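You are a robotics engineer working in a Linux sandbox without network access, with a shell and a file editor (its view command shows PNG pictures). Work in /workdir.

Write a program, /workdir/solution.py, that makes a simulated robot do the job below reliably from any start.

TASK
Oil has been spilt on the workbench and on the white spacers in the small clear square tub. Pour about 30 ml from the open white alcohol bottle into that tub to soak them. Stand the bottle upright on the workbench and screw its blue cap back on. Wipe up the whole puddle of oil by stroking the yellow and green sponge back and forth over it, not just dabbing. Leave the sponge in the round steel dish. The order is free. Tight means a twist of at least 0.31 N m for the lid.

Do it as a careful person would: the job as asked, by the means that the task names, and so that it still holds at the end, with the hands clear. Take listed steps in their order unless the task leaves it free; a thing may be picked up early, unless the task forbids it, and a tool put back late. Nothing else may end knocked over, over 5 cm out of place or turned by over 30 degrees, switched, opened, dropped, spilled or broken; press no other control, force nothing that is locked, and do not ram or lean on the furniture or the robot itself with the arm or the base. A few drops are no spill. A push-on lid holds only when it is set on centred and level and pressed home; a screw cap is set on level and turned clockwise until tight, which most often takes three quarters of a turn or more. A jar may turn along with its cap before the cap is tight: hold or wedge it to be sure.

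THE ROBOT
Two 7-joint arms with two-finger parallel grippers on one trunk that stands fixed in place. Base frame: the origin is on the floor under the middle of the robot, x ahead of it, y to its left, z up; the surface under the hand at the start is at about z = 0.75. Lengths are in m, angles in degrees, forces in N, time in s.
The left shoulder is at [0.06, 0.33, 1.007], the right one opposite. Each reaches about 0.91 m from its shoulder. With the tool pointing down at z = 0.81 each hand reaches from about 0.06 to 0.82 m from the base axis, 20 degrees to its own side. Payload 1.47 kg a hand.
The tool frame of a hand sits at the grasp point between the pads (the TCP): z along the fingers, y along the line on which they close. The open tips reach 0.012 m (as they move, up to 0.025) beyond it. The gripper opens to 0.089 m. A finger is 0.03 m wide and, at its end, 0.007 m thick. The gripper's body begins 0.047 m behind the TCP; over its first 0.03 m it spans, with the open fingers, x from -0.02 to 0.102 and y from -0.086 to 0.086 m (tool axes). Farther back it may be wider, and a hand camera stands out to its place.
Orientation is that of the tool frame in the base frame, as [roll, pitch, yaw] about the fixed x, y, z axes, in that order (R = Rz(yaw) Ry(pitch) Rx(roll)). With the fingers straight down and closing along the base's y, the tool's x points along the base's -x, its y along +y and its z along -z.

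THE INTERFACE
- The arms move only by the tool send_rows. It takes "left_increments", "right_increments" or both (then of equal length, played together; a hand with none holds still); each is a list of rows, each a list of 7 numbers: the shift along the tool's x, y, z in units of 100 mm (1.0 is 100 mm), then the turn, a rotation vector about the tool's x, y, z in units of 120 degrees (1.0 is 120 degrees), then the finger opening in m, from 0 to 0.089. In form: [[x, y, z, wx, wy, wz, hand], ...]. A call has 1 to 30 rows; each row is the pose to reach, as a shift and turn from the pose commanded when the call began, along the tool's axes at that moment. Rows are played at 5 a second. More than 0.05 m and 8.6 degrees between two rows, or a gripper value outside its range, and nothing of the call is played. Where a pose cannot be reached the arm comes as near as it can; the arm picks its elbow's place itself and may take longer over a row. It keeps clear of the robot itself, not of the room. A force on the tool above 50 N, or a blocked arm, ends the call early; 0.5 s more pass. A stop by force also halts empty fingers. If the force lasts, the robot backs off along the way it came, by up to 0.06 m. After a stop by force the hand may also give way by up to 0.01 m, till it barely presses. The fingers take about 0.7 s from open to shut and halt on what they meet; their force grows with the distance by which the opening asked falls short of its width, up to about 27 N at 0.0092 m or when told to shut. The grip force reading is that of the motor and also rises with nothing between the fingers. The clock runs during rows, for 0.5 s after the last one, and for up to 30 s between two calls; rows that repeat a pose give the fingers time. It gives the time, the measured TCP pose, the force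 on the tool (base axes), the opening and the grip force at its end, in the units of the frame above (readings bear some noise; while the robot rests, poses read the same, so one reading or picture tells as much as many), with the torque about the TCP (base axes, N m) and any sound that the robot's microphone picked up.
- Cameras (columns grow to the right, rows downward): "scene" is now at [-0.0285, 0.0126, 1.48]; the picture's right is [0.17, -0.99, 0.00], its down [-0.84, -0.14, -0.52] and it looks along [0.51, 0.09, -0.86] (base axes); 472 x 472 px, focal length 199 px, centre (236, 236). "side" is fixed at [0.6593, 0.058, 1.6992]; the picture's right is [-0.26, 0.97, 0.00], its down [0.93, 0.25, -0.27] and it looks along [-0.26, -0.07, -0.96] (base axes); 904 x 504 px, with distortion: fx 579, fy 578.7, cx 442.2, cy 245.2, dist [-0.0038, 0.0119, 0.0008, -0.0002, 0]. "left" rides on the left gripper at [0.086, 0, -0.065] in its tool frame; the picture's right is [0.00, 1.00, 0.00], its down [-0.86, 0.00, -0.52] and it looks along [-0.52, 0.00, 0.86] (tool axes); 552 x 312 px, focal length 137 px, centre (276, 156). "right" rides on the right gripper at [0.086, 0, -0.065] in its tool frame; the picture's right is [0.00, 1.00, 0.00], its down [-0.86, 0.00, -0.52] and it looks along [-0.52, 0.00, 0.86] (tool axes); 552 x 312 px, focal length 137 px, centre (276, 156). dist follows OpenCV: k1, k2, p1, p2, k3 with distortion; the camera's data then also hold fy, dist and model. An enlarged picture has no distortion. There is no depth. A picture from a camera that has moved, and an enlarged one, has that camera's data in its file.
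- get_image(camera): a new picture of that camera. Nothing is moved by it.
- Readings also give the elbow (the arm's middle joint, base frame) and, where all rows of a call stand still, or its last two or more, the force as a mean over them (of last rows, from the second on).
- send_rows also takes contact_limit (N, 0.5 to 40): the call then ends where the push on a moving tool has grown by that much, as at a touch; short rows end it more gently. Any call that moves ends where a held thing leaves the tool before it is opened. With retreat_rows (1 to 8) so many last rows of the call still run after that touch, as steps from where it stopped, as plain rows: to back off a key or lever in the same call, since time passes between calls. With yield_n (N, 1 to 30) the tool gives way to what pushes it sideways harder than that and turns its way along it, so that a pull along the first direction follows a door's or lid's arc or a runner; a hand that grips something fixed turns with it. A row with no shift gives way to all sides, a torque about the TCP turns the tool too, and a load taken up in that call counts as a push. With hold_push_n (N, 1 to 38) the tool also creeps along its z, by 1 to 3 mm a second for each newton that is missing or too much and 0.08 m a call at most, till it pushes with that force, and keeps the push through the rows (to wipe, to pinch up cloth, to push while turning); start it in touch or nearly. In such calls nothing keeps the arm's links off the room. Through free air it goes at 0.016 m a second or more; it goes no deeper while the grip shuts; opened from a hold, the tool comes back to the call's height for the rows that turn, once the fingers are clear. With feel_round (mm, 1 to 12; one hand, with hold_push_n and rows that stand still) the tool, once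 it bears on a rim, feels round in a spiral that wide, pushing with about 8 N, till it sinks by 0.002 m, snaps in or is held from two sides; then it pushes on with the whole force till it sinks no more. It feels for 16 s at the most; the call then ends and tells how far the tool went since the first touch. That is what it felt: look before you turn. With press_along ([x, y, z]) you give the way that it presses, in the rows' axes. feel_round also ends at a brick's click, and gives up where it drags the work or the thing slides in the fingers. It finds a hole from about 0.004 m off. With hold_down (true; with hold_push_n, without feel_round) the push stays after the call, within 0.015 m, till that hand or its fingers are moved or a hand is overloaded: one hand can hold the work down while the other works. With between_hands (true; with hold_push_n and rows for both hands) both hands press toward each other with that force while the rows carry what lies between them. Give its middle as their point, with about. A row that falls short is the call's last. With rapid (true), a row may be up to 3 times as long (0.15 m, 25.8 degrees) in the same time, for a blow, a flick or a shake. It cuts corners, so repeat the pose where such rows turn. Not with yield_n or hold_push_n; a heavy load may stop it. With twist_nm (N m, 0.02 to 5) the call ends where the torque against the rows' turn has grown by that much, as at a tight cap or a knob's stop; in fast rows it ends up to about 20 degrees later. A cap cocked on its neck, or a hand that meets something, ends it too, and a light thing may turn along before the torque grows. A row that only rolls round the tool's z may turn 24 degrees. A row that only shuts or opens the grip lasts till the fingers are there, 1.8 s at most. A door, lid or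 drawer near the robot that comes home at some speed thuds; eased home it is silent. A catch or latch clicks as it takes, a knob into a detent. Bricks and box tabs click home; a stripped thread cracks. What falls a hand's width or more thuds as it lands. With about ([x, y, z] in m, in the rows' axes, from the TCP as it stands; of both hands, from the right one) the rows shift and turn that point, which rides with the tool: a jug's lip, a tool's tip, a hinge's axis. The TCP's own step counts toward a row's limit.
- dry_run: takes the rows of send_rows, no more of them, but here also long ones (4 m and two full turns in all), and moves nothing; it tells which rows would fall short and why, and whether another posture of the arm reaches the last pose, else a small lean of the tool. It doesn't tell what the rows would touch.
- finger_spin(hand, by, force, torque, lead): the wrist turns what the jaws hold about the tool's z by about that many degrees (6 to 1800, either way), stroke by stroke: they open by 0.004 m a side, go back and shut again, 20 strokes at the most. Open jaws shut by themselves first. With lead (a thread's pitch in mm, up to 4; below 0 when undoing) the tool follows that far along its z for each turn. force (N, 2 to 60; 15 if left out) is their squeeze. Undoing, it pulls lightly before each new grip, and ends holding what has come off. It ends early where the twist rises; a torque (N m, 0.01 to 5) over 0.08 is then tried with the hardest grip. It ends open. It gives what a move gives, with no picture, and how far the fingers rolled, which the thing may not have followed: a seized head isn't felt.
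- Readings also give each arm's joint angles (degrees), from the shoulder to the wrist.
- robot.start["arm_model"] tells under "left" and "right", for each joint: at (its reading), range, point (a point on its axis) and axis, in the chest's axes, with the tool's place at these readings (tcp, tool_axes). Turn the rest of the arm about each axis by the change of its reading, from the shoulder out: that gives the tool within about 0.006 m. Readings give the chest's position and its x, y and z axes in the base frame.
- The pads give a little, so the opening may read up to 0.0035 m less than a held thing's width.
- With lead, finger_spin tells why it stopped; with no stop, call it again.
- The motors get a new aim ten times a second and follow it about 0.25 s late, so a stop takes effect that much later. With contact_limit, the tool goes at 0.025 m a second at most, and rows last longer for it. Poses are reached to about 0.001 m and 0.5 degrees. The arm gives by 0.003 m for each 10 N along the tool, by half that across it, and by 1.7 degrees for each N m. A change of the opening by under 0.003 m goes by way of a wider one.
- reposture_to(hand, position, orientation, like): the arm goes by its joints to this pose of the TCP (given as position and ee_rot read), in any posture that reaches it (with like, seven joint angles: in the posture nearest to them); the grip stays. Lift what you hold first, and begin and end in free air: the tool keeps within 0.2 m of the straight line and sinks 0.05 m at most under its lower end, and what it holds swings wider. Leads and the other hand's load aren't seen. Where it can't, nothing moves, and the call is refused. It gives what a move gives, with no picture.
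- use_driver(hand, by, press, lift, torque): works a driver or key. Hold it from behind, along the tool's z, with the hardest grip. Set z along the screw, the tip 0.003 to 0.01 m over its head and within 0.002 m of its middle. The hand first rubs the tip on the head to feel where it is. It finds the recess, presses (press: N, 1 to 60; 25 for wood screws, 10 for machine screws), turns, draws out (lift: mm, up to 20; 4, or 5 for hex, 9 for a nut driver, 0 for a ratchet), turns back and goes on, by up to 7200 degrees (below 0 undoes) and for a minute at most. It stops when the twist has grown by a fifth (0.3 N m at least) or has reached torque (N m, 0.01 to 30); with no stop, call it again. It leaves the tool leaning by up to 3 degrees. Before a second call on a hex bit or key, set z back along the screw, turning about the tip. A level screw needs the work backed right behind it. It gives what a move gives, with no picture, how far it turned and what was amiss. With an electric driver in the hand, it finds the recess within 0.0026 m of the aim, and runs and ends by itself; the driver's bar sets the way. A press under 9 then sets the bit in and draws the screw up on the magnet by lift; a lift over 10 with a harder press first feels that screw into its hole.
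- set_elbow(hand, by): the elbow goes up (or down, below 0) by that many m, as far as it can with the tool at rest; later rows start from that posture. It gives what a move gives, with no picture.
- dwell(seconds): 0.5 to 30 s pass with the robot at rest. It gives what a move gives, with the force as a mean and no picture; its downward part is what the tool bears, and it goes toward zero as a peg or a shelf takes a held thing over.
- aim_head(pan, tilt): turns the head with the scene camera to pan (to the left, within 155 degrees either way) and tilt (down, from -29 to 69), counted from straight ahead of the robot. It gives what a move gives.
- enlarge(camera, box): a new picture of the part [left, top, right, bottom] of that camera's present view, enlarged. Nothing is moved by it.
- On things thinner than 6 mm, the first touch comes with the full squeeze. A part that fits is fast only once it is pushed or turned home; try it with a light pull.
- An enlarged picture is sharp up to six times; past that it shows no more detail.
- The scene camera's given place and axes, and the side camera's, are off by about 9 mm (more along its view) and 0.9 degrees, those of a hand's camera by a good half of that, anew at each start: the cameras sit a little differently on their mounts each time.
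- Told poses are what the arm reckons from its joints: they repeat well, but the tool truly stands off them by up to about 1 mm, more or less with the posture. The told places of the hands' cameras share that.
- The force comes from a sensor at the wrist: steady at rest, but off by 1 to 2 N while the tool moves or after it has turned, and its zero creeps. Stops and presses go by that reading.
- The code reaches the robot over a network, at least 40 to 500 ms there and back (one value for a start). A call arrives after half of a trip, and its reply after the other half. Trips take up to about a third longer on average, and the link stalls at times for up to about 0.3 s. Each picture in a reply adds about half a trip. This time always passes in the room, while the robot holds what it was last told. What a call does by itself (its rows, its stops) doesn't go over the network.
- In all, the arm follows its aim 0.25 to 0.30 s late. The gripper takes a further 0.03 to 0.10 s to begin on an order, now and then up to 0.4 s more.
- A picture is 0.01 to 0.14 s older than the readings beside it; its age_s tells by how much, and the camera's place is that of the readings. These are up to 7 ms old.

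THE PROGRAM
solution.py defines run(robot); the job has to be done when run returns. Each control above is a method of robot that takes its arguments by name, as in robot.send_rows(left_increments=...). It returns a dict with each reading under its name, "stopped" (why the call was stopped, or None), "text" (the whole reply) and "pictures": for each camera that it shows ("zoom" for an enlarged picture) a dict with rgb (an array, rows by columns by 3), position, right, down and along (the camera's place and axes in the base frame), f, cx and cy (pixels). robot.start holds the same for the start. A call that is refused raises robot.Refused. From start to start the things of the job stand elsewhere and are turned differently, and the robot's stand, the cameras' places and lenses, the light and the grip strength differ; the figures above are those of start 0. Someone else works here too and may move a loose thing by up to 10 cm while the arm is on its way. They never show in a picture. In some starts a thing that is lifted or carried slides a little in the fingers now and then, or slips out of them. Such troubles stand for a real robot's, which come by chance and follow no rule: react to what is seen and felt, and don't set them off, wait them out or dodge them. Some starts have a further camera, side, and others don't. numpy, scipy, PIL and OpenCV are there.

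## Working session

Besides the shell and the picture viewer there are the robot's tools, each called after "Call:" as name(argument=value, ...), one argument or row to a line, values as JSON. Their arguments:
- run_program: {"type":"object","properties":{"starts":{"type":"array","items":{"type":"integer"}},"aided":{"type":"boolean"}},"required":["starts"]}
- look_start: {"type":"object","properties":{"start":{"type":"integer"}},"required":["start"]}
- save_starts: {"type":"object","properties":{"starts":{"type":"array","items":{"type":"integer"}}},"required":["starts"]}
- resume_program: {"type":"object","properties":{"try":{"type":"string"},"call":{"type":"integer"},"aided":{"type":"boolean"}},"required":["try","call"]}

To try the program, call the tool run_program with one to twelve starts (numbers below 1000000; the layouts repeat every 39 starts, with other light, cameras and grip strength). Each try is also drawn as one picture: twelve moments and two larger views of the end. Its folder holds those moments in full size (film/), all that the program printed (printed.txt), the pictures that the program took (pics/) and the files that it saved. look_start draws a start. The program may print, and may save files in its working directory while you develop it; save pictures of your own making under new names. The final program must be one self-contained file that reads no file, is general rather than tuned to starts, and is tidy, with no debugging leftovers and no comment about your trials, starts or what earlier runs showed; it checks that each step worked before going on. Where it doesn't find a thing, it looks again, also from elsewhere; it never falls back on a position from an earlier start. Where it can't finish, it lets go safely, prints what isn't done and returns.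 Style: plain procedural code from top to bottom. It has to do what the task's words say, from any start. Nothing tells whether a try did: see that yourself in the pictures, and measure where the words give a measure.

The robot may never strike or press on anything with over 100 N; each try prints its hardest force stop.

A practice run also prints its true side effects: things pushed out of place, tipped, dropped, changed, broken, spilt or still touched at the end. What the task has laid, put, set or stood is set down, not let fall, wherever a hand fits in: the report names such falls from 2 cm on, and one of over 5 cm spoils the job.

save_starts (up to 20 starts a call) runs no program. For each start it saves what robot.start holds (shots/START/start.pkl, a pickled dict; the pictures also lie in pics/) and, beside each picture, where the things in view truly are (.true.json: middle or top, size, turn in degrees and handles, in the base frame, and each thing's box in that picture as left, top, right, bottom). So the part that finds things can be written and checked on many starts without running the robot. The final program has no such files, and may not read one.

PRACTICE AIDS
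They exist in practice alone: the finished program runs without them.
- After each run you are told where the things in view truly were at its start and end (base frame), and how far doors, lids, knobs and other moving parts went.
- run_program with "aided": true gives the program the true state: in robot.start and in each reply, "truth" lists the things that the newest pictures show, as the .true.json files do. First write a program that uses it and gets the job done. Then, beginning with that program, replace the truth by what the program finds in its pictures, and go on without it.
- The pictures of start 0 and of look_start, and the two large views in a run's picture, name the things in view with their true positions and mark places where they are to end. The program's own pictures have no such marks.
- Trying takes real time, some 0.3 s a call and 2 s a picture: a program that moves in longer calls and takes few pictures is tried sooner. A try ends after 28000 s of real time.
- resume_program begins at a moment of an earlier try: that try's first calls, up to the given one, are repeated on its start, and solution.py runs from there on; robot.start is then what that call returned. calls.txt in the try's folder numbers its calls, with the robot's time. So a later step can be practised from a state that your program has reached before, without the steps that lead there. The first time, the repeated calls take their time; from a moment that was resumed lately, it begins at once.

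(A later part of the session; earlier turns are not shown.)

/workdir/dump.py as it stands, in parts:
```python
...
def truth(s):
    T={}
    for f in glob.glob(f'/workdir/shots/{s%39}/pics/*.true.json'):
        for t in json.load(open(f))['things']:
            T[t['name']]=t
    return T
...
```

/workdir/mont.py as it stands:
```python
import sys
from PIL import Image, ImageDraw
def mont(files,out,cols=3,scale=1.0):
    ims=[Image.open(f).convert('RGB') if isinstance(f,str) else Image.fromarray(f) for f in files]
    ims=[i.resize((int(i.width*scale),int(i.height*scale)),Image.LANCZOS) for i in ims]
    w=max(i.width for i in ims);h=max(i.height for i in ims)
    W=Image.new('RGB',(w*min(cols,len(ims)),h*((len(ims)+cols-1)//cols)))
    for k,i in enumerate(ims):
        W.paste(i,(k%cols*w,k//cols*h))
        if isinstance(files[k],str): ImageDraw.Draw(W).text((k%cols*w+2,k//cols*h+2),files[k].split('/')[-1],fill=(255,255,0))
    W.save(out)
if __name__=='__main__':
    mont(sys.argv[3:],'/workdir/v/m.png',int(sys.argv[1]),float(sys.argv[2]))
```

View /workdir/v/m.png

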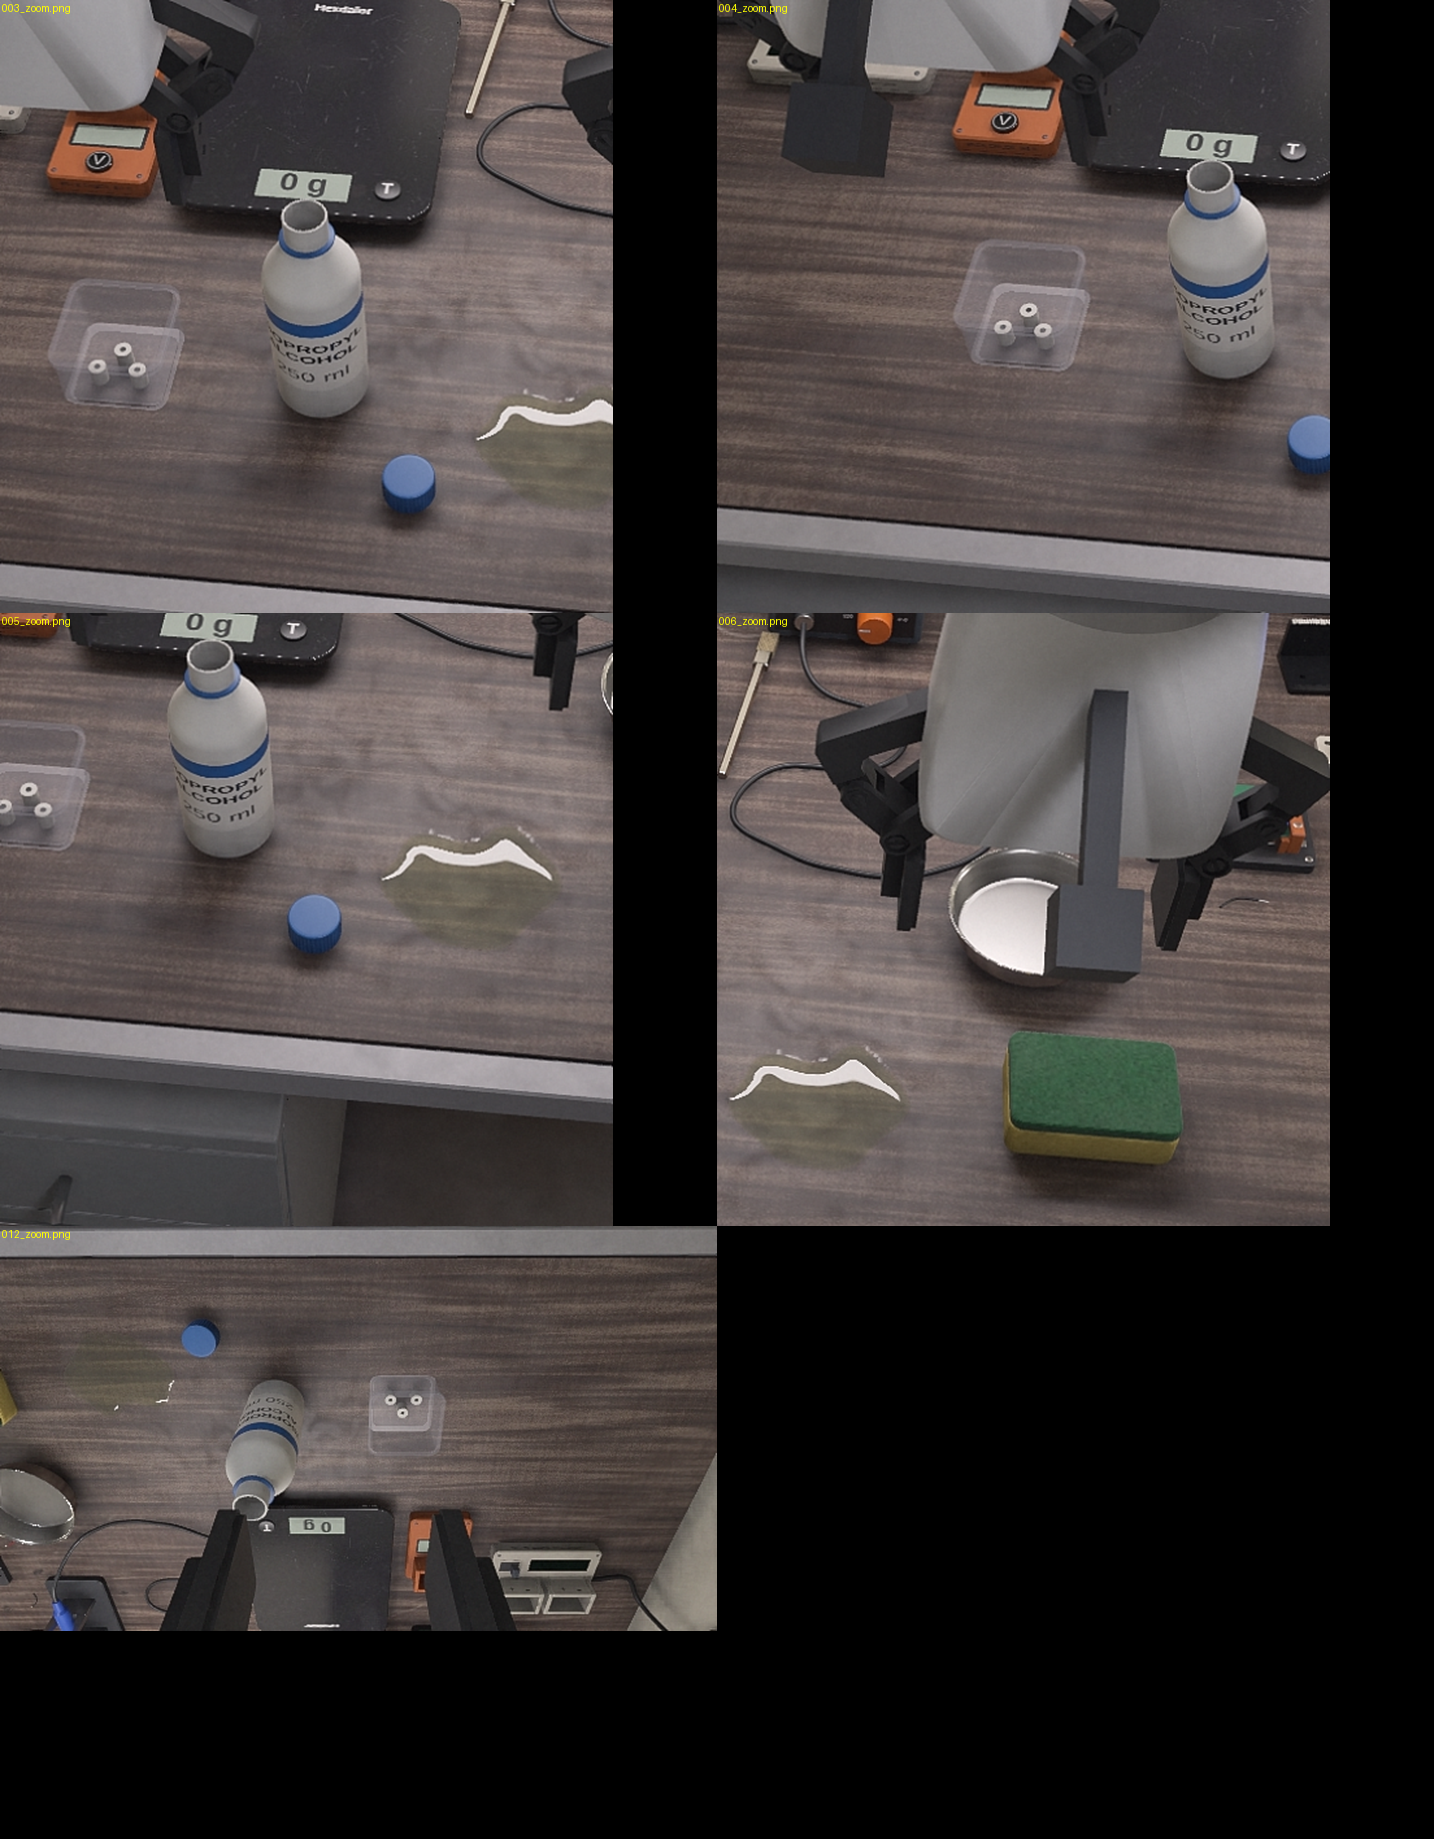

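```bash
cd /workdir; cat > kin.py <<'E'
import numpy as np, pickle
from scipy.spatial.transform import Rotation as Rot
def rod(a,t):
    K=np.array([[0,-a[2],a[1]],[a[2],0,-a[0]],[-a[1],a[0],0]])
    return np.eye(3)+np.sin(t)*K+(1-np.cos(t))*K@K
def fk(m,q,chest=np.array([0,0,1.007])):
    R=np.eye(3);t=chest.copy();P=[];A=[]
    for p,a,d in zip(np.array(m['point']),np.array(m['axis']),np.radians(np.array(q)-m['at'])):
        a=a/np.linalg.norm(a)
        P.append(R@p+t);A.append(R@a)
        S=rod(a,d); t=t+R@(p-S@p); R=R@S
    return R@np.array(m['tcp'])+t, R@np.array(m['tool_axes']).T, np.array(P), np.array(A)
def ik(m,q,p,R,it=60):
    q=np.array(q,float); lo,hi=np.array(m['range']).T
    for i in range(it):
        x,S,P,A=fk(m,q)
        e=np.r_[p-x,0.3*Rot.from_matrix(R@S.T).as_rotvec()]
        if np.linalg.norm(e)<3e-4: break
        J=np.r_[np.cross(A,x-P).T,0.3*A.T]
        d=np.degrees(J.T@np.linalg.solve(J@J.T+1e-4*np.eye(6),e))
        q=np.clip(q+d*min(1,15/np.abs(d).max()),lo,hi)
    return q,np.linalg.norm(e)
def tool(yaw,pitch,top):
    y,p=np.radians([yaw,pitch])
    z=np.array([np.cos(y)*np.cos(p),np.sin(y)*np.cos(p),-np.sin(p)])
    yy=np.array([-np.sin(y),np.cos(y),0])*(-1 if top else 1)
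    return np.c_[np.cross(yy,z),yy,z]
if __name__=='__main__':
    from dump import truth
    np.set_printoptions(precision=3,suppress=True,linewidth=200)
    st=pickle.load(open('shots/0/start.pkl','rb')); m=st['arm_model']['left']
    for s in (5,9):
        s2=pickle.load(open(f'shots/{s}/start.pkl','rb')); print(fk(m,s2['left_joint angles'])[:2],s2['left_position'],s2['left_joint angles'])
    for s in range(39):
        s2=pickle.load(open(f'shots/{s}/start.pkl','rb'));print(s,s2['left_joint angles'],s2['left_elbow'],s2['right_joint angles'],s2['left_ee_rot'],s2['right_ee_rot']) if s%4==0 else 0
    for s in (0,1,2,3,4,6,11,25,32,33):
        T=truth(s); b=np.array(T['alcohol bottle']['centre']); b[2]=0.835
        az=np.degrees(np.arctan2(b[1]-0.33,b[0]-0.06))
        for dy in (0,30,60):
            q0=[-az,0,0,60,0,-30,0]
            q,e=ik(m,q0,b,tool(az+dy,25,True))
            print(s,b[:2],round(az+dy),np.round(q),round(e,4),fk(m,q)[2][[3,4]].ravel())
E
python3 kin.py
```

```text
(array([0.434, 0.381, 1.045]), array([[-1.   , -0.005, -0.003],
       [-0.005,  1.   , -0.001],
       [ 0.003, -0.001, -1.   ]])) [0.4337, 0.3811, 1.0453] [-49.2, -24.6, 34.0, 123.4, 13.8, 77.9, 159.6]
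(array([0.354, 0.168, 1.127]), array([[-1.   , -0.001,  0.001],
       [-0.001,  1.   ,  0.001],
       [-0.001,  0.001, -1.   ]])) [0.354, 0.1684, 1.1274] [63.7, -29.8, -24.4, 115.3, -11.9, 92.2, -138.2]
0 [36.2, -24.9, -15.6, 121.7, -6.5, 82.4, -157.2] [0.0059, 0.3869, 1.2941] [81.7, -27.1, -49.2, 122.3, -20.8, 77.1, -139.4] [180.0, 0.1, -180.0] [-179.9, 0.1, -179.9]
4 [38.3, -33.4, -19.9, 124.9, -10.7, 86.9, -157.8] [-0.023, 0.4178, 1.2792] [36.3, -9.7, 3.6, 111.4, 0.6, 78.2, -140.3] [-179.9, 0.1, -179.9] [-180.0, 0.0, -180.0]
8 [58.0, -34.2, -21.4, 120.5, -11.8, 91.7, -140.4] [0.01, 0.4461, 1.2767] [37.1, -12.0, 1.4, 111.6, 0.3, 80.3, -141.4] [180.0, 0.1, 179.9] [-180.0, 0.0, 179.8]
12 [44.9, -26.0, -11.2, 116.3, -4.9, 89.3, -145.2] [0.009, 0.3953, 1.293] [84.7, -24.1, -49.6, 114.4, -18.4, 82.1, -139.7] [180.0, 0.0, 180.0] [180.0, 0.1, 180.0]
16 [67.1, -39.0, -26.7, 120.4, -16.5, 95.3, -135.8] [0.0239, 0.4761, 1.2639] [35.8, -9.5, 3.8, 105.9, 0.7, 83.6, -140.5] [-180.0, 0.0, -180.0] [-180.0, 0.0, 179.9]
20 [40.6, -37.1, -22.0, 124.5, -13.1, 90.3, -157.4] [-0.032, 0.4352, 1.2701] [23.4, 4.9, 13.2, 83.7, -1.2, 91.3, -143.5] [-180.0, 0.1, 180.0] [180.0, 0.2, 180.0]
24 [-33.3, -21.8, 25.4, 121.4, 9.4, 78.6, 168.8] [0.0181, 0.276, 1.2969] [16.4, 10.2, 20.3, 81.0, -3.5, 89.5, -143.5] [-179.9, 0.0, -179.9] [-179.9, -0.1, 179.9]
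28 [69.9, -39.6, -38.0, 119.5, -23.1, 93.5, -142.5] [0.0369, 0.4859, 1.259] [44.9, -14.3, -6.6, 112.1, -1.7, 82.1, -141.3] [179.9, -0.1, -180.0] [-179.9, 0.0, 180.0]
32 [50.1, -16.1, -11.9, 108.4, -3.2, 87.3, -141.1] [0.0479, 0.3611, 1.3032] [73.7, -43.9, -41.2, 124.8, -27.0, 90.8, -139.0] [-179.9, 0.0, -179.9] [179.8, 0.0, 179.9]
36 [40.3, -18.6, -5.1, 109.6, -1.7, 88.9, -144.5] [0.0299, 0.3619, 1.3009] [85.4, -22.9, -50.2, 113.8, -17.6, 81.6, -139.9] [-180.0, 0.0, 180.0] [179.9, 0.0, 180.0]
0 [0.694 0.033] -25 [ 25.  48.  -0. 112.  -0. -45.   0.] 0.0 [0.289 0.223 1.165 0.462 0.142 0.87 ]
0 [0.694 0.033] 5 [ 31.  59.  18.  87.  62. -55. -43.] 0.0002 [ 0.29   0.175  1.115  0.452 -0.04   0.889]
0 [0.694 0.033] 35 [ 39.  80.  19.  40.  89. -74. -65.] 0.0382 [ 0.28   0.129  1.008  0.507 -0.122  0.914]
1 [0.599 0.257] -8 [  8.  36.  -0. 145.  -0. -66.   0.] 0.0 [0.272 0.301 1.214 0.346 0.291 0.87 ]
1 [0.599 0.257] 22 [  5.  45.  27. 129.  53. -73. -21.] 0.0 [0.297 0.287 1.182 0.375 0.136 0.875]
1 [0.599 0.257] 52 [ 11.  60.  31.  94.  82. -87. -34.] 0.0001 [0.326 0.248 1.113 0.479 0.033 0.882]
2 [0.63  0.404] 7 [ -7.  37.  -0. 139.  -0. -61.   0.] 0.0003 [0.278 0.358 1.208 0.376 0.371 0.871]
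2 [0.63  0.404] 37 [ -9.  46.  25. 122.  54. -70. -24.] 0.0002 [0.306 0.345 1.175 0.448 0.226 0.877]
2 [0.63  0.404] 67 [ -2.  64.  30.  83.  81. -86. -40.] 0.0002 [0.344 0.314 1.094 0.58  0.156 0.887]
3 [0.53 0.15] -21 [ 21.  34.  -0. 152.  -0. -71.   0.] 0.0001 [0.255 0.255 1.22  0.291 0.242 0.871]
3 [0.53 0.15] 9 [ 16.  43.  30. 137.  52. -78. -16.] 0.0001 [0.277 0.241 1.19  0.282 0.089 0.873]
3 [0.53 0.15] 39 [ 23.  56.  33. 106.  83. -89. -26.] 0.0002 [ 0.296  0.199  1.133  0.355 -0.035  0.878]
4 [0.393 0.303] -5 [  13. -116.   10.  181.    5.   46.    3.] 0.3046 [-0.221  0.383  0.925  0.048  0.31   1.139]
4 [0.393 0.303] 25 [-73. -47. 138. 174.  64. -40.  45.] 0.0001 [0.022 0.09  1.179 0.147 0.246 0.891]
4 [0.393 0.303] 55 [  6.  49.  42. 143.  92. -95.   5.] 0.0002 [0.301 0.269 1.17  0.243 0.096 0.871]
6 [ 0.689 -0.048] -31 [ 31.  52.  -0. 103.  -0. -40.   0.] 0.0002 [0.285 0.195 1.148 0.47  0.084 0.871]
6 [ 0.689 -0.048] -1 [ 39.  65.  16.  72.  68. -51. -52.] 0.0 [ 0.274  0.139  1.086  0.444 -0.103  0.897]
6 [ 0.689 -0.048] 29 [ 45.  84.  18.  31.  90. -73. -70.] 0.072 [ 0.259  0.109  0.988  0.477 -0.157  0.919]
11 [0.399 0.103] -34 [ 34.  35.  -0. 167.  -0. -87.   0.] 0.0 [0.236 0.212 1.217 0.186 0.245 0.87 ]
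11 [0.399 0.103] -4 [ 23.  45.  38. 154.  53. -92.  -7.] 0.0 [0.263 0.207 1.187 0.143 0.111 0.871]
11 [0.399 0.103] 26 [ 34.  50.  38. 129.  86. -93.  -9.] 0.0002 [ 0.251  0.162  1.161  0.175 -0.02   0.871]
25 [0.413 0.341] 2 [ -2.  41.  -0. 175.  -0. -95.   0.] 0.0358 [0.29  0.337 1.195 0.156 0.333 0.871]
25 [0.413 0.341] 32 [ -3.  43.  34. 164.  58. -95.   6.] 0.0003 [0.293 0.313 1.192 0.192 0.213 0.871]
25 [0.413 0.341] 62 [ -1.  49.  41. 140.  90. -95.   1.] 0.0 [0.308 0.301 1.169 0.291 0.116 0.871]
32 [ 0.503 -0.081] -43 [ 43.  39.  -0. 133.  -0. -57.   0.] 0.0 [0.226 0.176 1.2   0.316 0.093 0.871]
32 [ 0.503 -0.081] -13 [ 43.  49.  23. 115.  55. -66. -28.] 0.0001 [ 0.23   0.143  1.165  0.249 -0.059  0.878]
32 [ 0.503 -0.081] 17 [ 50.  69.  29.  71.  82. -84. -47.] 0.0 [ 0.225  0.091  1.07   0.285 -0.207  0.893]
33 [0.477 0.264] -9 [  9.  34.  -0. 165.  -0. -85.   0.] 0.0 [0.266 0.297 1.219 0.224 0.304 0.87 ]
33 [0.477 0.264] 21 [ -1.  44.  38. 152.  53. -90.  -9.] 0.0 [0.294 0.303 1.189 0.243 0.162 0.871]
33 [0.477 0.264] 51 [  9.  51.  37. 126.  86. -92. -12.] 0.0 [0.306 0.258 1.159 0.328 0.056 0.872]
```

```bash
cd /workdir; cat > lib.py <<'E'
import numpy as np, json, cv2
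from scipy.spatial.transform import Rotation as Rot
np.set_printoptions(precision=4,suppress=True,linewidth=200)
S={}
def note(r):
    S.update({k:v for k,v in r.items() if k!='pictures'}); return r
def pose(h):
    return np.array(S[h+'_position'],float), Rot.from_euler('xyz',S[h+'_ee_rot'],degrees=True).as_matrix()
def rod(a,t):
    K=np.array([[0,-a[2],a[1]],[a[2],0,-a[0]],[-a[1],a[0],0]])
    return np.eye(3)+np.sin(t)*K+(1-np.cos(t))*K@K
def fk(h,q):
    m=S['arm_model'][h]
    R=np.eye(3);t=np.array([0,0,1.007]);P=[];A=[]
    for p,a,d in zip(np.array(m['point']),np.array(m['axis']),np.radians(np.array(q)-m['at'])):
        a=a/np.linalg.norm(a)
        P.append(R@p+t);A.append(R@a)
        Q=rod(a,d); t=t+R@(p-Q@p); R=R@Q
    return R@np.array(m['tcp'])+t, R@np.array(m['tool_axes']).T, np.array(P), np.array(A)
def ik(h,q,p,R,it=60):
    q=np.array(q,float); lo,hi=np.array(S['arm_model'][h]['range']).T
    for i in range(it):
        x,Q,P,A=fk(h,q)
        e=np.r_[p-x,0.3*Rot.from_matrix(R@Q.T).as_rotvec()]
        if np.linalg.norm(e)<3e-4: break
        J=np.r_[np.cross(A,x-P).T,0.3*A.T]
        d=np.degrees(J.T@np.linalg.solve(J@J.T+1e-4*np.eye(6),e))
        q=np.clip(q+d*min(1,15/np.abs(d).max()),lo,hi)
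    return q,np.linalg.norm(e)
def tool(yaw,pitch,top):
    y,p=np.radians([yaw,pitch])
    z=np.array([np.cos(y)*np.cos(p),np.sin(y)*np.cos(p),-np.sin(p)])
    yy=np.array([-np.sin(y),np.cos(y),0])*(-1 if top else 1)
    return np.c_[np.cross(yy,z),yy,z]
G={'left':0.089,'right':0.089}
def show(h,tag=''):
    print(tag,'t',S['t'],h,S[h+'_position'],S[h+'_ee_rot'],'F',S[h+'_contact_force'],'w',S[h+'_width'],S[h+'_grasp_force'],'q',S[h+'_joint angles'],'el',S[h+'_elbow'],S.get('stopped'))
    known=('t:','left_','right_','chest','head','left joints','right joints')
    for l in S['text'].split('\n'):
        if not l.startswith(known): print('    >>',l)
def move(robot,h,p=None,R=None,grip=None,v=0.2,w=40,hold=0,**kw):
    p0,R0=pose(h)
    p=p0 if p is None else np.array(p,float); R=R0 if R is None else R
    if grip is not None: G[h]=grip
    rv=Rot.from_matrix(R0.T@R).as_rotvec()
    n=int(max(1,np.ceil(np.linalg.norm(p-p0)/(v/5)),np.ceil(np.degrees(np.linalg.norm(rv))/(w/5))))
    path=[(p0+(p-p0)*k/n,R0@Rot.from_rotvec(rv*k/n).as_matrix()) for k in range(1,n+1)]
    return follow(robot,h,path+path[-1:]*hold,**kw)
def follow(robot,h,path,**kw):
    p0,R0=pose(h)
    for i in range(0,len(path),30):
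        rows=[[*(R0.T@(p-p0)*10),*(Rot.from_matrix(R0.T@R).as_rotvec(degrees=True)/120),G[h]] for p,R in path[i:i+30]]
        r=note(robot.send_rows(**{h+'_increments':[[float(x) for x in row] for row in rows]},**kw))
        p0,R0=path[i:i+30][-1]
        if r['stopped']: break
    show(h,'move')
    return r
def repost(robot,h,p,R,like=None):
    kw={} if like is None else {'like':[float(x) for x in like]}
    r=note(robot.reposture_to(hand=h,position=[float(x) for x in p],orientation=[float(x) for x in Rot.from_matrix(R).as_euler('xyz',degrees=True)],**kw))
    show(h,'repost'); return r
def proj(p,X):
    d=np.array(X)-p['position']; z=d@p['along']
    return np.stack([p['cx']+p['f']*(d@p['right'])/z, p['cy']+p['f']*(d@p['down'])/z],-1)
def handcam(h):
    p,R=pose(h)
    return dict(position=p+R@[0.086,0,-0.065],right=R[:,1],down=R@[-0.857,0,-0.516],along=R@[-0.516,0,0.857],f=136.7,cx=276,cy=156)
def pic(robot,c):
    r=note(robot.get_image(camera=c)); return r['pictures'][c]
def zoom(robot,c,X,k,cam=None):
    cam=cam or handcam(c); W,H=2*cam['cx'],2*cam['cy']
    u,v=proj(cam,X); w,h=W/k,H/k
    l=np.clip(u-w/2,0,W-w); t=np.clip(v-h/2,0,H-h)
    r=note(robot.enlarge(camera=c,box=[int(l),int(t),int(l)+int(w),int(t)+int(h)])); return r['pictures']['zoom']
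def tr(n):
    return next((t for t in S['truth'] if t['name']==n),None)
E
cat > e1.py <<'E'
def run(robot):
    note(robot.start)
    b=np.array(tr('alcohol bottle')['centre']); tub=np.array(tr('small tub')['centre']); bench=np.array(tr('workbench')['top'])
    note(robot.aim_head(pan=10,tilt=50))
    sc=pic(robot,'scene')
    move(robot,'right',[0.35,-0.3,1.05])
    P=38; H=0.085
    az=np.degrees(np.arctan2(b[1]-0.33,b[0]-0.06)); yaw=az+20
    R=tool(yaw,P,True); g=np.r_[b[:2],0.75+H]
    q,e=ik('left',[-az,0,0,120,0,-30,0],g+[0,0,0.15],R); print(q,e)
    repost(robot,'left',g+[0,0,0.15],R,q)
    pic(robot,'left'); pic(robot,'scene')
    move(robot,'left',g+[0,0,0.07],R)
    pic(robot,'left')
    move(robot,'left',g,R,contact_limit=4)
    zoom(robot,'scene',g,4,sc)
    note(robot.dwell(seconds=4)); print(S['left_mean force'])
    move(robot,'left',grip=0.0,hold=2)
    pic(robot,'left'); print(tr('alcohol bottle'))
    move(robot,'left',g+[0,0,0.06],R,v=0.1)
    note(robot.dwell(seconds=4)); print(S['left_mean force'])
    sp=bench+[-0.02,0.285,0.018+H]
    def weigh():
        move(robot,'left',sp+[0,0,0.045],R,v=0.15)
        move(robot,'left',sp+[0,0,0.008],R,v=0.1)
        move(robot,'left',sp-[0,0,0.004],R,v=0.01,contact_limit=3)
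        move(robot,'left',grip=0.08,hold=4)
        zoom(robot,'side',bench+[-0.09,0.285,0.02],6,robot.start['pictures']['side'])
        pic(robot,'left')
        move(robot,'left',grip=0.0,hold=2)
        move(robot,'left',sp+[0,0,0.05],R,v=0.1)
    weigh()
    move(robot,'right',[tub[0]-0.05,tub[1]-0.27,0.88],tool(70,45,False))
    d=np.array([np.cos(np.radians(yaw)),np.sin(np.radians(yaw)),0])
    lip=R.T@(d*0.011+[0,0,0.148-H])
    def at(t):
        Rt=tool(yaw,P+t,True)
        z=0.75+0.042+0.012+max(0.148*np.cos(np.radians(t)),0.04*np.cos(np.radians(t)))+0.016*np.sin(np.radians(t))
        return np.r_[tub[:2]-d[:2]*0.008,z]-Rt@lip,Rt
    move(robot,'left',*at(0),v=0.15)
    follow(robot,'left',[at(t) for t in range(5,51,5)])
    for t in (55,60,64,68,72,75,78,81):
        move(robot,'left',*at(t),w=5,hold=8)
        pic(robot,'left'); print(t,tr('alcohol bottle'))
        zoom(robot,'right',tub+[0,0,0.03],5)
    zoom(robot,'scene',tub,6,sc)
    follow(robot,'left',[at(t) for t in range(75,-1,-5)])
    weigh()
    zoom(robot,'scene',tub,6,sc)
E
cat lib.py e1.py > solution.py
```

```text
(no output)
```

Call:
run_program(
  starts=[3],
  aided=true,
)

```text
start 3: the program ran to its end; ended at 88 s after 61 calls; force stops 0; side effects: alcohol tipped; spilled 56 ml or g; something was spilt; picture: runs/004_start3/film.png
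truly, at the start (base frame, m): alcohol bottle middle [0.53, 0.15, 0.824], turned -90.0 degrees; small tub middle [0.53, 0.27, 0.771], turned -90.0 degrees; workbench top [0.77, -0.1, 0.75], turned -90.0 degrees; sponge middle [0.51, -0.15, 0.766]; steel parts dish middle [0.64, -0.12, 0.765], turned -90.0 degrees; nylon spacer middle [0.518, 0.258, 0.76], turned -90.0 degrees; nylon spacer middle [0.518, 0.282, 0.76], turned -90.0 degrees; lid middle [0.46, 0.09, 0.758], turned -90.0 degrees; nylon spacer middle [0.532, 0.27, 0.76], turned -90.0 degrees; bench scale tare button middle [0.674, 0.13, 0.769], slid to -0.0 (shut 0.0, open 0.002); pack checker middle [0.716, 0.322, 0.769], turned -90.0 degrees
truly, at the end (base frame, m): alcohol bottle middle [0.677, 0.186, 0.794], turned -90.0 degrees; small tub middle [0.53, 0.27, 0.771], turned -90.0 degrees; workbench top [0.77, -0.1, 0.75], turned -90.0 degrees; sponge middle [0.51, -0.15, 0.766]; steel parts dish middle [0.64, -0.12, 0.765], turned -90.0 degrees; bench scale middle [0.76, 0.185, 0.759], turned -90.0 degrees; lid middle [0.46, 0.09, 0.758], turned -90.0 degrees; bench scale tare button middle [0.674, 0.13, 0.769], slid to -0.0 (shut 0.0, open 0.002); battery pack middle [0.885, 0.25, 0.786], turned -83.0 degrees; pack checker middle [0.716, 0.322, 0.769], turned -90.0 degrees; flux brush middle [0.842, 0.075, 0.754], turned -8.0 degrees; rinsing beaker middle [0.93, 0.15, 0.788], turned -90.0 degrees; battery pack middle [0.885, 0.325, 0.786], turned -89.0 degrees; board brush middle [0.93, 0.24, 0.767], turned -90.0 degrees; iron cord middle [0.767, -0.01, 0.757]; charger switch middle [0.742, 0.413, 0.772], slid to 0.0 (shut 0.0, open 0.01)
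truly, parts that move: bench scale tare button slides from 0 (shut) to 2 (open) mm: -0 at the start, -0 to -0 on the way, -0 at the end; checker button slides from 0 (shut) to 2 (open) mm: -0 at the start, -0 to -0 on the way, -0 at the end; charger switch slides from 0 (shut) to 10 (open) mm: 0 at the start, 0 to 0 on the way, 0 at the end; soldering station switch slides from 0 (shut) to 10 (open) mm: 0 at the start, 0 to 0 on the way, 0 at the end

move t 61.9 left [0.4588, 0.271, 0.8565] [179.6, 19.8, -0.9] F [-0.4, 0.0, 0.2] w 0.0 23.0 q [-47.1, 19.6, 57.7, 120.4, -13.3, 69.3, 18.0] el [0.177, 0.391, 1.274] None
72 {'name': 'alcohol bottle', 'centre': [0.677, 0.186, 0.794], 'size': [0.054, 0.054, 0.148], 'yaw': -90.0, 'tilt': 89, 'foot_top_z': [0.76, 0.829]}
move t 65.4 left [0.4585, 0.2713, 0.8524] [-179.5, 23.0, -0.6] F [-0.6, -0.2, 0.2] w 0.0 22.7 q [-44.1, 23.2, 55.6, 117.4, -15.3, 73.2, 20.0] el [0.1931, 0.398, 1.2649] None
75 {'name': 'alcohol bottle', 'centre': [0.677, 0.186, 0.794], 'size': [0.054, 0.054, 0.148], 'yaw': -90.0, 'tilt': 89, 'foot_top_z': [0.76, 0.829]}
move t 68.8 left [0.4574, 0.271, 0.8476] [179.9, 25.9, -1.1] F [-0.5, 0.0, 0.2] w 0.0 22.5 q [-42.2, 26.3, 54.2, 114.9, -15.9, 76.1, 20.3] el [0.2049, 0.4038, 1.256] None
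78 {'name': 'alcohol bottle', 'centre': [0.677, 0.186, 0.794], 'size': [0.054, 0.054, 0.148], 'yaw': -90.0, 'tilt': 89, 'foot_top_z': [0.76, 0.829]}
move t 72.2 left [0.4585, 0.2713, 0.8438] [179.7, 29.0, -1.1] F [-0.6, -0.1, 0.1] w 0.0 23.2 q [-39.9, 29.7, 52.5, 111.5, -16.6, 79.7, 21.0] el [0.2191, 0.4091, 1.2459] None
81 {'name': 'alcohol bottle', 'centre': [0.677, 0.186, 0.794], 'size': [0.054, 0.054, 0.148], 'yaw': -90.0, 'tilt': 89, 'foot_top_z': [0.76, 0.829]}
move t 76.6 left [0.5111, 0.2705, 0.8892] [180.0, -52.0, -0.6] F [-0.2, -0.2, -0.2] w 0.0 23.2 q [4.8, 2.7, 12.5, 164.1, 21.3, -39.6, -6.7] el [0.124, 0.3131, 1.297] None
move t 79.1 left [0.7498, 0.1839, 0.8972] [-179.5, -51.6, -1.9] F [0.1, 0.1, -0.1] w 0.0 22.2 q [32.2, 36.0, -13.1, 105.7, 48.9, -14.3, -29.6] el [0.2468, 0.2262, 1.214] None
move t 80.2 left [0.7499, 0.1838, 0.8621] [179.8, -52.3, -0.8] F [-0.2, -0.3, -0.1] w 0.0 22.6 q [24.5, 40.0, -3.9, 105.7, 43.9, -21.1, -26.9] el [0.2692, 0.2388, 1.1982] None
move t 82.2 left [0.7496, 0.1848, 0.8473] [179.9, -52.2, -0.9] F [0.1, 0.1, 0.0] w 0.0 22.3 q [22.4, 41.7, -1.6, 105.7, 41.7, -23.0, -25.8] el [0.277, 0.2421, 1.1909] None
move t 84.5 left [0.7502, 0.1848, 0.848] [179.7, -51.9, -0.7] F [-0.1, 0.1, 0.1] w 0.08 0.2 q [22.8, 41.6, -2.2, 105.4, 42.2, -22.2, -26.0] el [0.2758, 0.2412, 1.1908] None
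move t 86.9 left [0.7503, 0.1848, 0.8481] [179.7, -51.9, -0.7] F [-0.1, 0.0, 0.0] w 0.0 22.3 q [22.8, 41.6, -2.2, 105.4, 42.2, -22.2, -26.0] el [0.2758, 0.2412, 1.1908] None
move t 88.2 left [0.7495, 0.1847, 0.9034] [179.6, -51.9, -0.7] F [-0.1, -0.1, 0.0] w 0.0 22.2 q [32.8, 35.3, -13.9, 106.0, 48.9, -14.0, -28.8] el [0.244, 0.2259, 1.217] None
```

```bash
cd /workdir; head -24 runs/004_start3/printed.txt; ls runs/004_start3/pics/*.png | head -16; python3 mont.py 3 1 $(ls runs/004_start3/pics/*.png | sed -n 6,12p)  $(ls runs/004_start3/pics/*.png | sed -n 23,24p)
```

```text
move t 3.4 right [0.3498, -0.3004, 1.05] [179.9, 0.1, 180.0] F [0.1, -0.1, 0.2] w 0.0887 0.1 q [27.8, -39.1, -15.8, 135.7, -9.9, 82.3, -163.2] el [-0.0618, -0.4111, 1.2659] None
[ 17.9733   0.7747  26.0639 134.7601  92.0485 -32.8301 -62.7784] 3.7770409497037368e-06
repost t 6.5 left [0.5297, 0.1493, 0.9853] [180.0, -52.2, -0.9] F [-0.1, 0.0, -0.1] w 0.0887 0.0 q [28.0, 0.7, 16.2, 135.0, 91.6, -32.9, -62.1] el [0.1012, 0.2921, 1.2992] None
move t 8.4 left [0.5298, 0.1506, 0.9044] [179.6, -51.9, -0.7] F [-0.1, -0.4, 0.1] w 0.0887 0.0 q [26.4, 10.8, 16.0, 145.5, 61.0, -38.6, -28.7] el [0.147, 0.2708, 1.2849] None
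move t 12.0 left [0.5297, 0.1499, 0.8353] [-179.6, -51.7, -1.3] F [0.1, -0.2, 0.1] w 0.0887 0.1 q [24.4, 24.7, 15.8, 146.1, 47.2, -48.7, -15.4] el [0.207, 0.247, 1.252] None
[0.14, -0.07, 0.03]
move t 18.5 left [0.5296, 0.1498, 0.8353] [-179.7, -51.7, -1.2] F [0.2, 0.0, -0.1] w 0.0536 27.9 q [24.4, 24.6, 15.8, 146.1, 47.1, -48.7, -15.4] el [0.2069, 0.248, 1.252] None
{'name': 'alcohol bottle', 'centre': [0.53, 0.15, 0.824], 'size': [0.054, 0.054, 0.148], 'yaw': -90.0, 'tilt': 0, 'foot_top_z': [0.75, 0.898]}
move t 20.7 left [0.5311, 0.1495, 0.8994] [179.9, -52.7, -1.0] F [1.0, -0.3, 7.6] w 0.0236 26.6 q [26.8, 12.4, 15.4, 145.8, 58.3, -40.4, -26.2] el [0.1539, 0.2671, 1.2821] None
[0.94, -0.2, 7.1]
move t 27.6 left [0.7495, 0.1867, 0.8926] [179.9, -51.9, -0.7] F [-0.1, 0.0, -1.9] w 0.0228 24.9 q [27.9, 36.8, -6.6, 103.0, 59.9, -16.7, -41.8] el [0.2548, 0.2339, 1.2099] None
move t 28.6 left [0.7486, 0.1856, 0.861] [179.8, -51.3, -0.5] F [-0.9, -0.5, 1.1] w 0.0228 25.2 q [21.6, 40.1, 1.0, 103.2, 54.3, -21.2, -38.8] el [0.2721, 0.245, 1.197] None
move t 30.7 left [0.75, 0.1848, 0.8489] [-179.7, -51.9, -1.4] F [-0.9, -0.5, 1.9] w 0.0228 25.0 q [16.7, 42.3, 7.0, 102.6, 51.9, -24.8, -40.0] el [0.2839, 0.2561, 1.189] None
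move t 32.8 left [0.7508, 0.1851, 0.8486] [-179.5, -52.3, -1.5] F [-0.1, 0.2, 0.0] w 0.0804 0.1 q [16.6, 42.6, 7.3, 102.5, 51.5, -25.4, -39.7] el [0.2852, 0.2561, 1.1881] None
move t 35.0 left [0.7508, 0.1851, 0.8487] [-179.5, -52.3, -1.5] F [0.0, 0.0, 0.0] w 0.0 22.8 q [16.6, 42.5, 7.3, 102.5, 51.5, -25.4, -39.7] el [0.2852, 0.2561, 1.1881] None
move t 36.3 left [0.7507, 0.1849, 0.9034] [-179.9, -52.0, -1.3] F [0.1, 0.7, -0.3] w 0.0 23.2 q [30.2, 36.2, -9.1, 101.5, 65.8, -14.7, -47.2] el [0.2502, 0.2289, 1.213] None
move t 39.3 right [0.48, 0.0001, 0.8798] [-180.0, 45.1, -109.9] F [-1.3, -3.1, 3.9] w 0.0887 0.0 q [133.1, -45.9, -108.7, 134.9, -68.4, 4.0, -175.4] el [0.2479, -0.458, 1.1988] None
move t 41.8 left [0.5103, 0.2691, 0.8887] [179.7, -52.2, -0.7] F [-0.1, 0.0, -0.2] w 0.0 22.6 q [-6.2, 3.2, 23.5, 164.3, 21.1, -40.5, -7.0] el [0.1259, 0.316, 1.2971] None
move t 44.5 left [0.467, 0.271, 0.879] [-179.9, -1.9, -0.7] F [-0.6, 0.1, 0.3] w 0.0 22.6 q [-51.3, -10.0, 59.1, 138.6, 11.6, 45.3, -1.2] el [0.0799, 0.2831, 1.3002] None
move t 47.8 left [0.4648, 0.2713, 0.8752] [-179.8, 3.2, -1.1] F [-0.3, 0.0, 0.1] w 0.0 22.9 q [-53.3, -4.0, 61.1, 134.7, 4.8, 50.5, 3.3] el [0.1002, 0.3071, 1.3009] None
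55 {'name': 'alcohol bottle', 'centre': [0.677, 0.186, 0.794], 'size': [0.054, 0.054, 0.148], 'yaw': -90.0, 'tilt': 89, 'foot_top_z': [0.76, 0.829]}
move t 51.5 left [0.4611, 0.2714, 0.8696] [179.7, 7.5, -1.2] F [-0.4, -0.2, 0.2] w 0.0 22.8 q [-53.3, 2.1, 61.4, 131.6, -0.8, 54.8, 7.4] el [0.1181, 0.3309, 1.2991] None
60 {'name': 'alcohol bottle', 'centre': [0.677, 0.186, 0.794], 'size': [0.054, 0.054, 0.148], 'yaw': -90.0, 'tilt': 89, 'foot_top_z': [0.76, 0.829]}
move t 55.1 left [0.4607, 0.2714, 0.8655] [180.0, 12.2, -0.9] F [-0.5, 0.1, -0.1] w 0.0 22.4 q [-53.1, 9.8, 62.1, 127.3, -7.8, 60.4, 13.3] el [0.142, 0.361, 1.2923] None
runs/004_start3/pics/000_left.png
runs/004_start3/pics/000_right.png
runs/004_start3/pics/000_scene.png
runs/004_start3/pics/000_side.png
runs/004_start3/pics/002_scene.png
runs/004_start3/pics/006_left.png
runs/004_start3/pics/007_scene.png
runs/004_start3/pics/009_left.png
runs/004_start3/pics/012_zoom.png
runs/004_start3/pics/016_left.png
runs/004_start3/pics/025_zoom.png
runs/004_start3/pics/026_left.png
runs/004_start3/pics/036_left.png
runs/004_start3/pics/037_zoom.png
runs/004_start3/pics/039_left.png
runs/004_start3/pics/040_zoom.png
```

View /workdir/v/m.png

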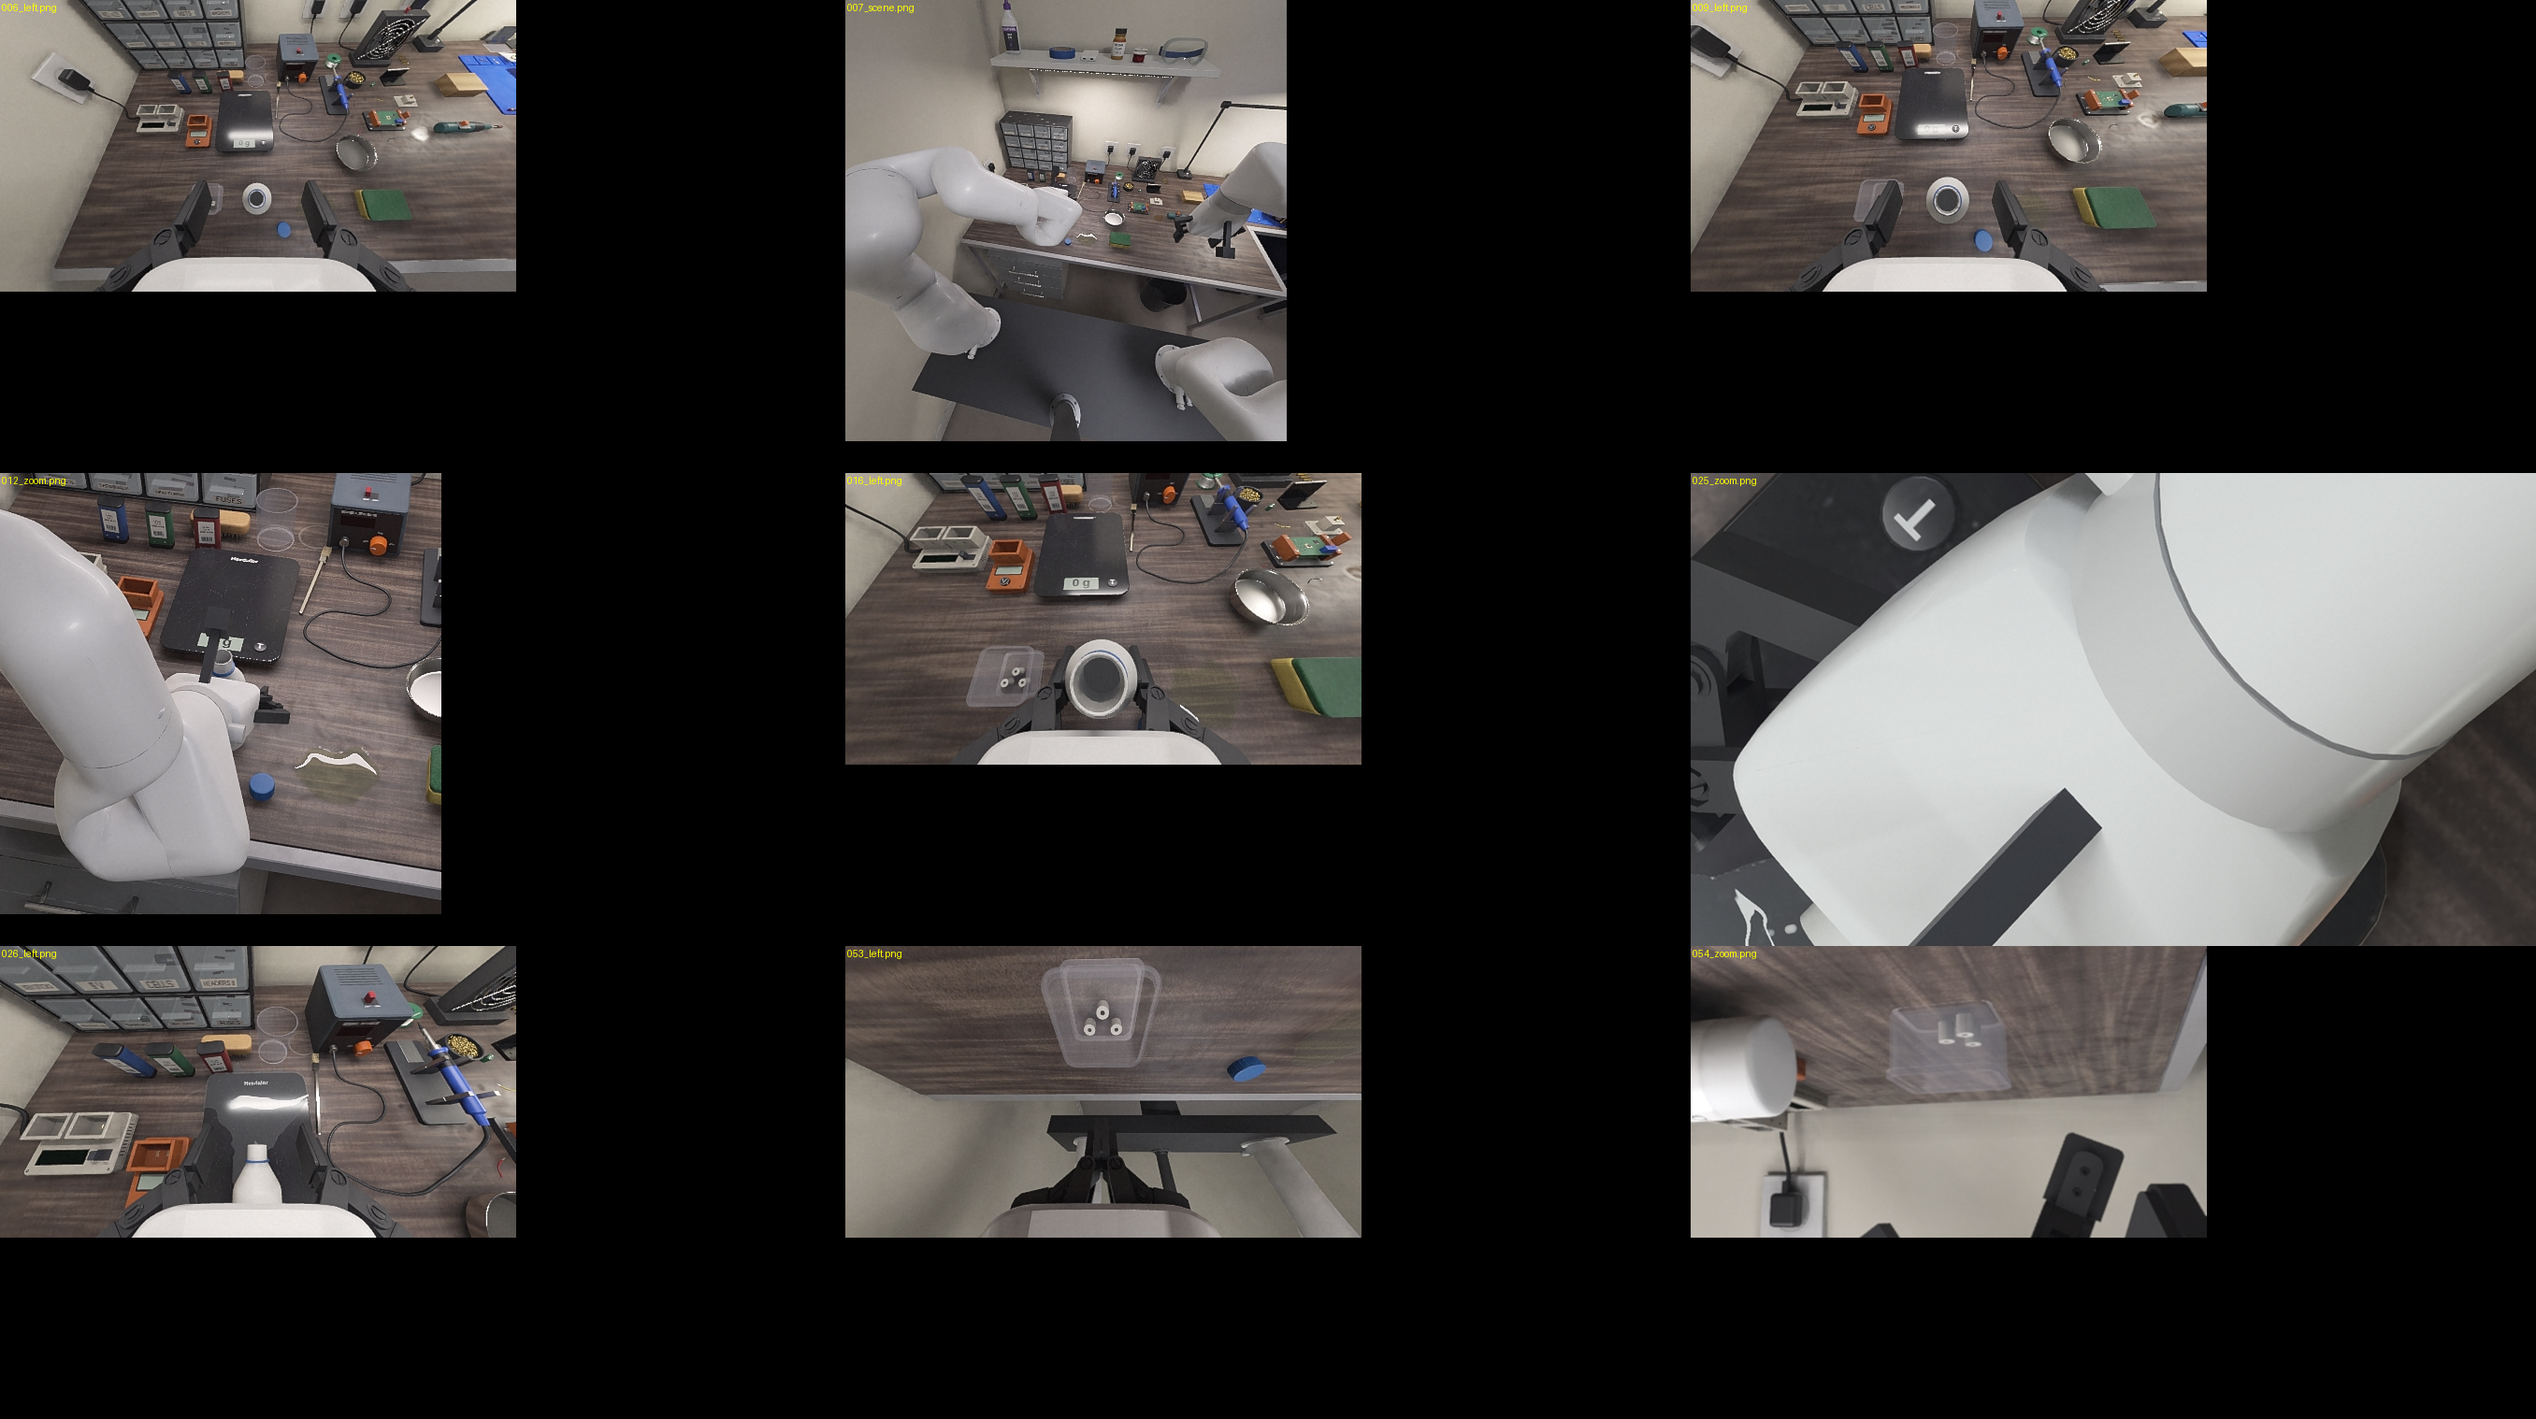

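```bash
cd /workdir; ls runs/004_start3/film; cat runs/004_start3/calls.txt | head -22; python3 mont.py 2 0.8 $(ls runs/004_start3/film/*.png | sed -n 3,6p)
```

```text
00_0s.png
01_6s.png
02_7s.png
03_18s.png
04_25s.png
05_36s.png
06_42s.png
07_55s.png
08_62s.png
09_77s.png
10_82s.png
11_88s.png
1 1.2 s aim_head
2 1.3 s get_image
3 3.4 s send_rows
4 6.5 s reposture_to
5 6.6 s get_image
6 6.8 s get_image
7 8.4 s send_rows
8 8.5 s get_image
9 12.0 s send_rows
10 12.1 s enlarge
11 16.8 s dwell
12 18.5 s send_rows
13 18.6 s get_image
14 20.7 s send_rows
15 25.3 s dwell
16 27.6 s send_rows
17 28.6 s send_rows
18 30.7 s send_rows
19 32.8 s send_rows
20 32.9 s enlarge
21 33.1 s get_image
22 35.0 s send_rows
```

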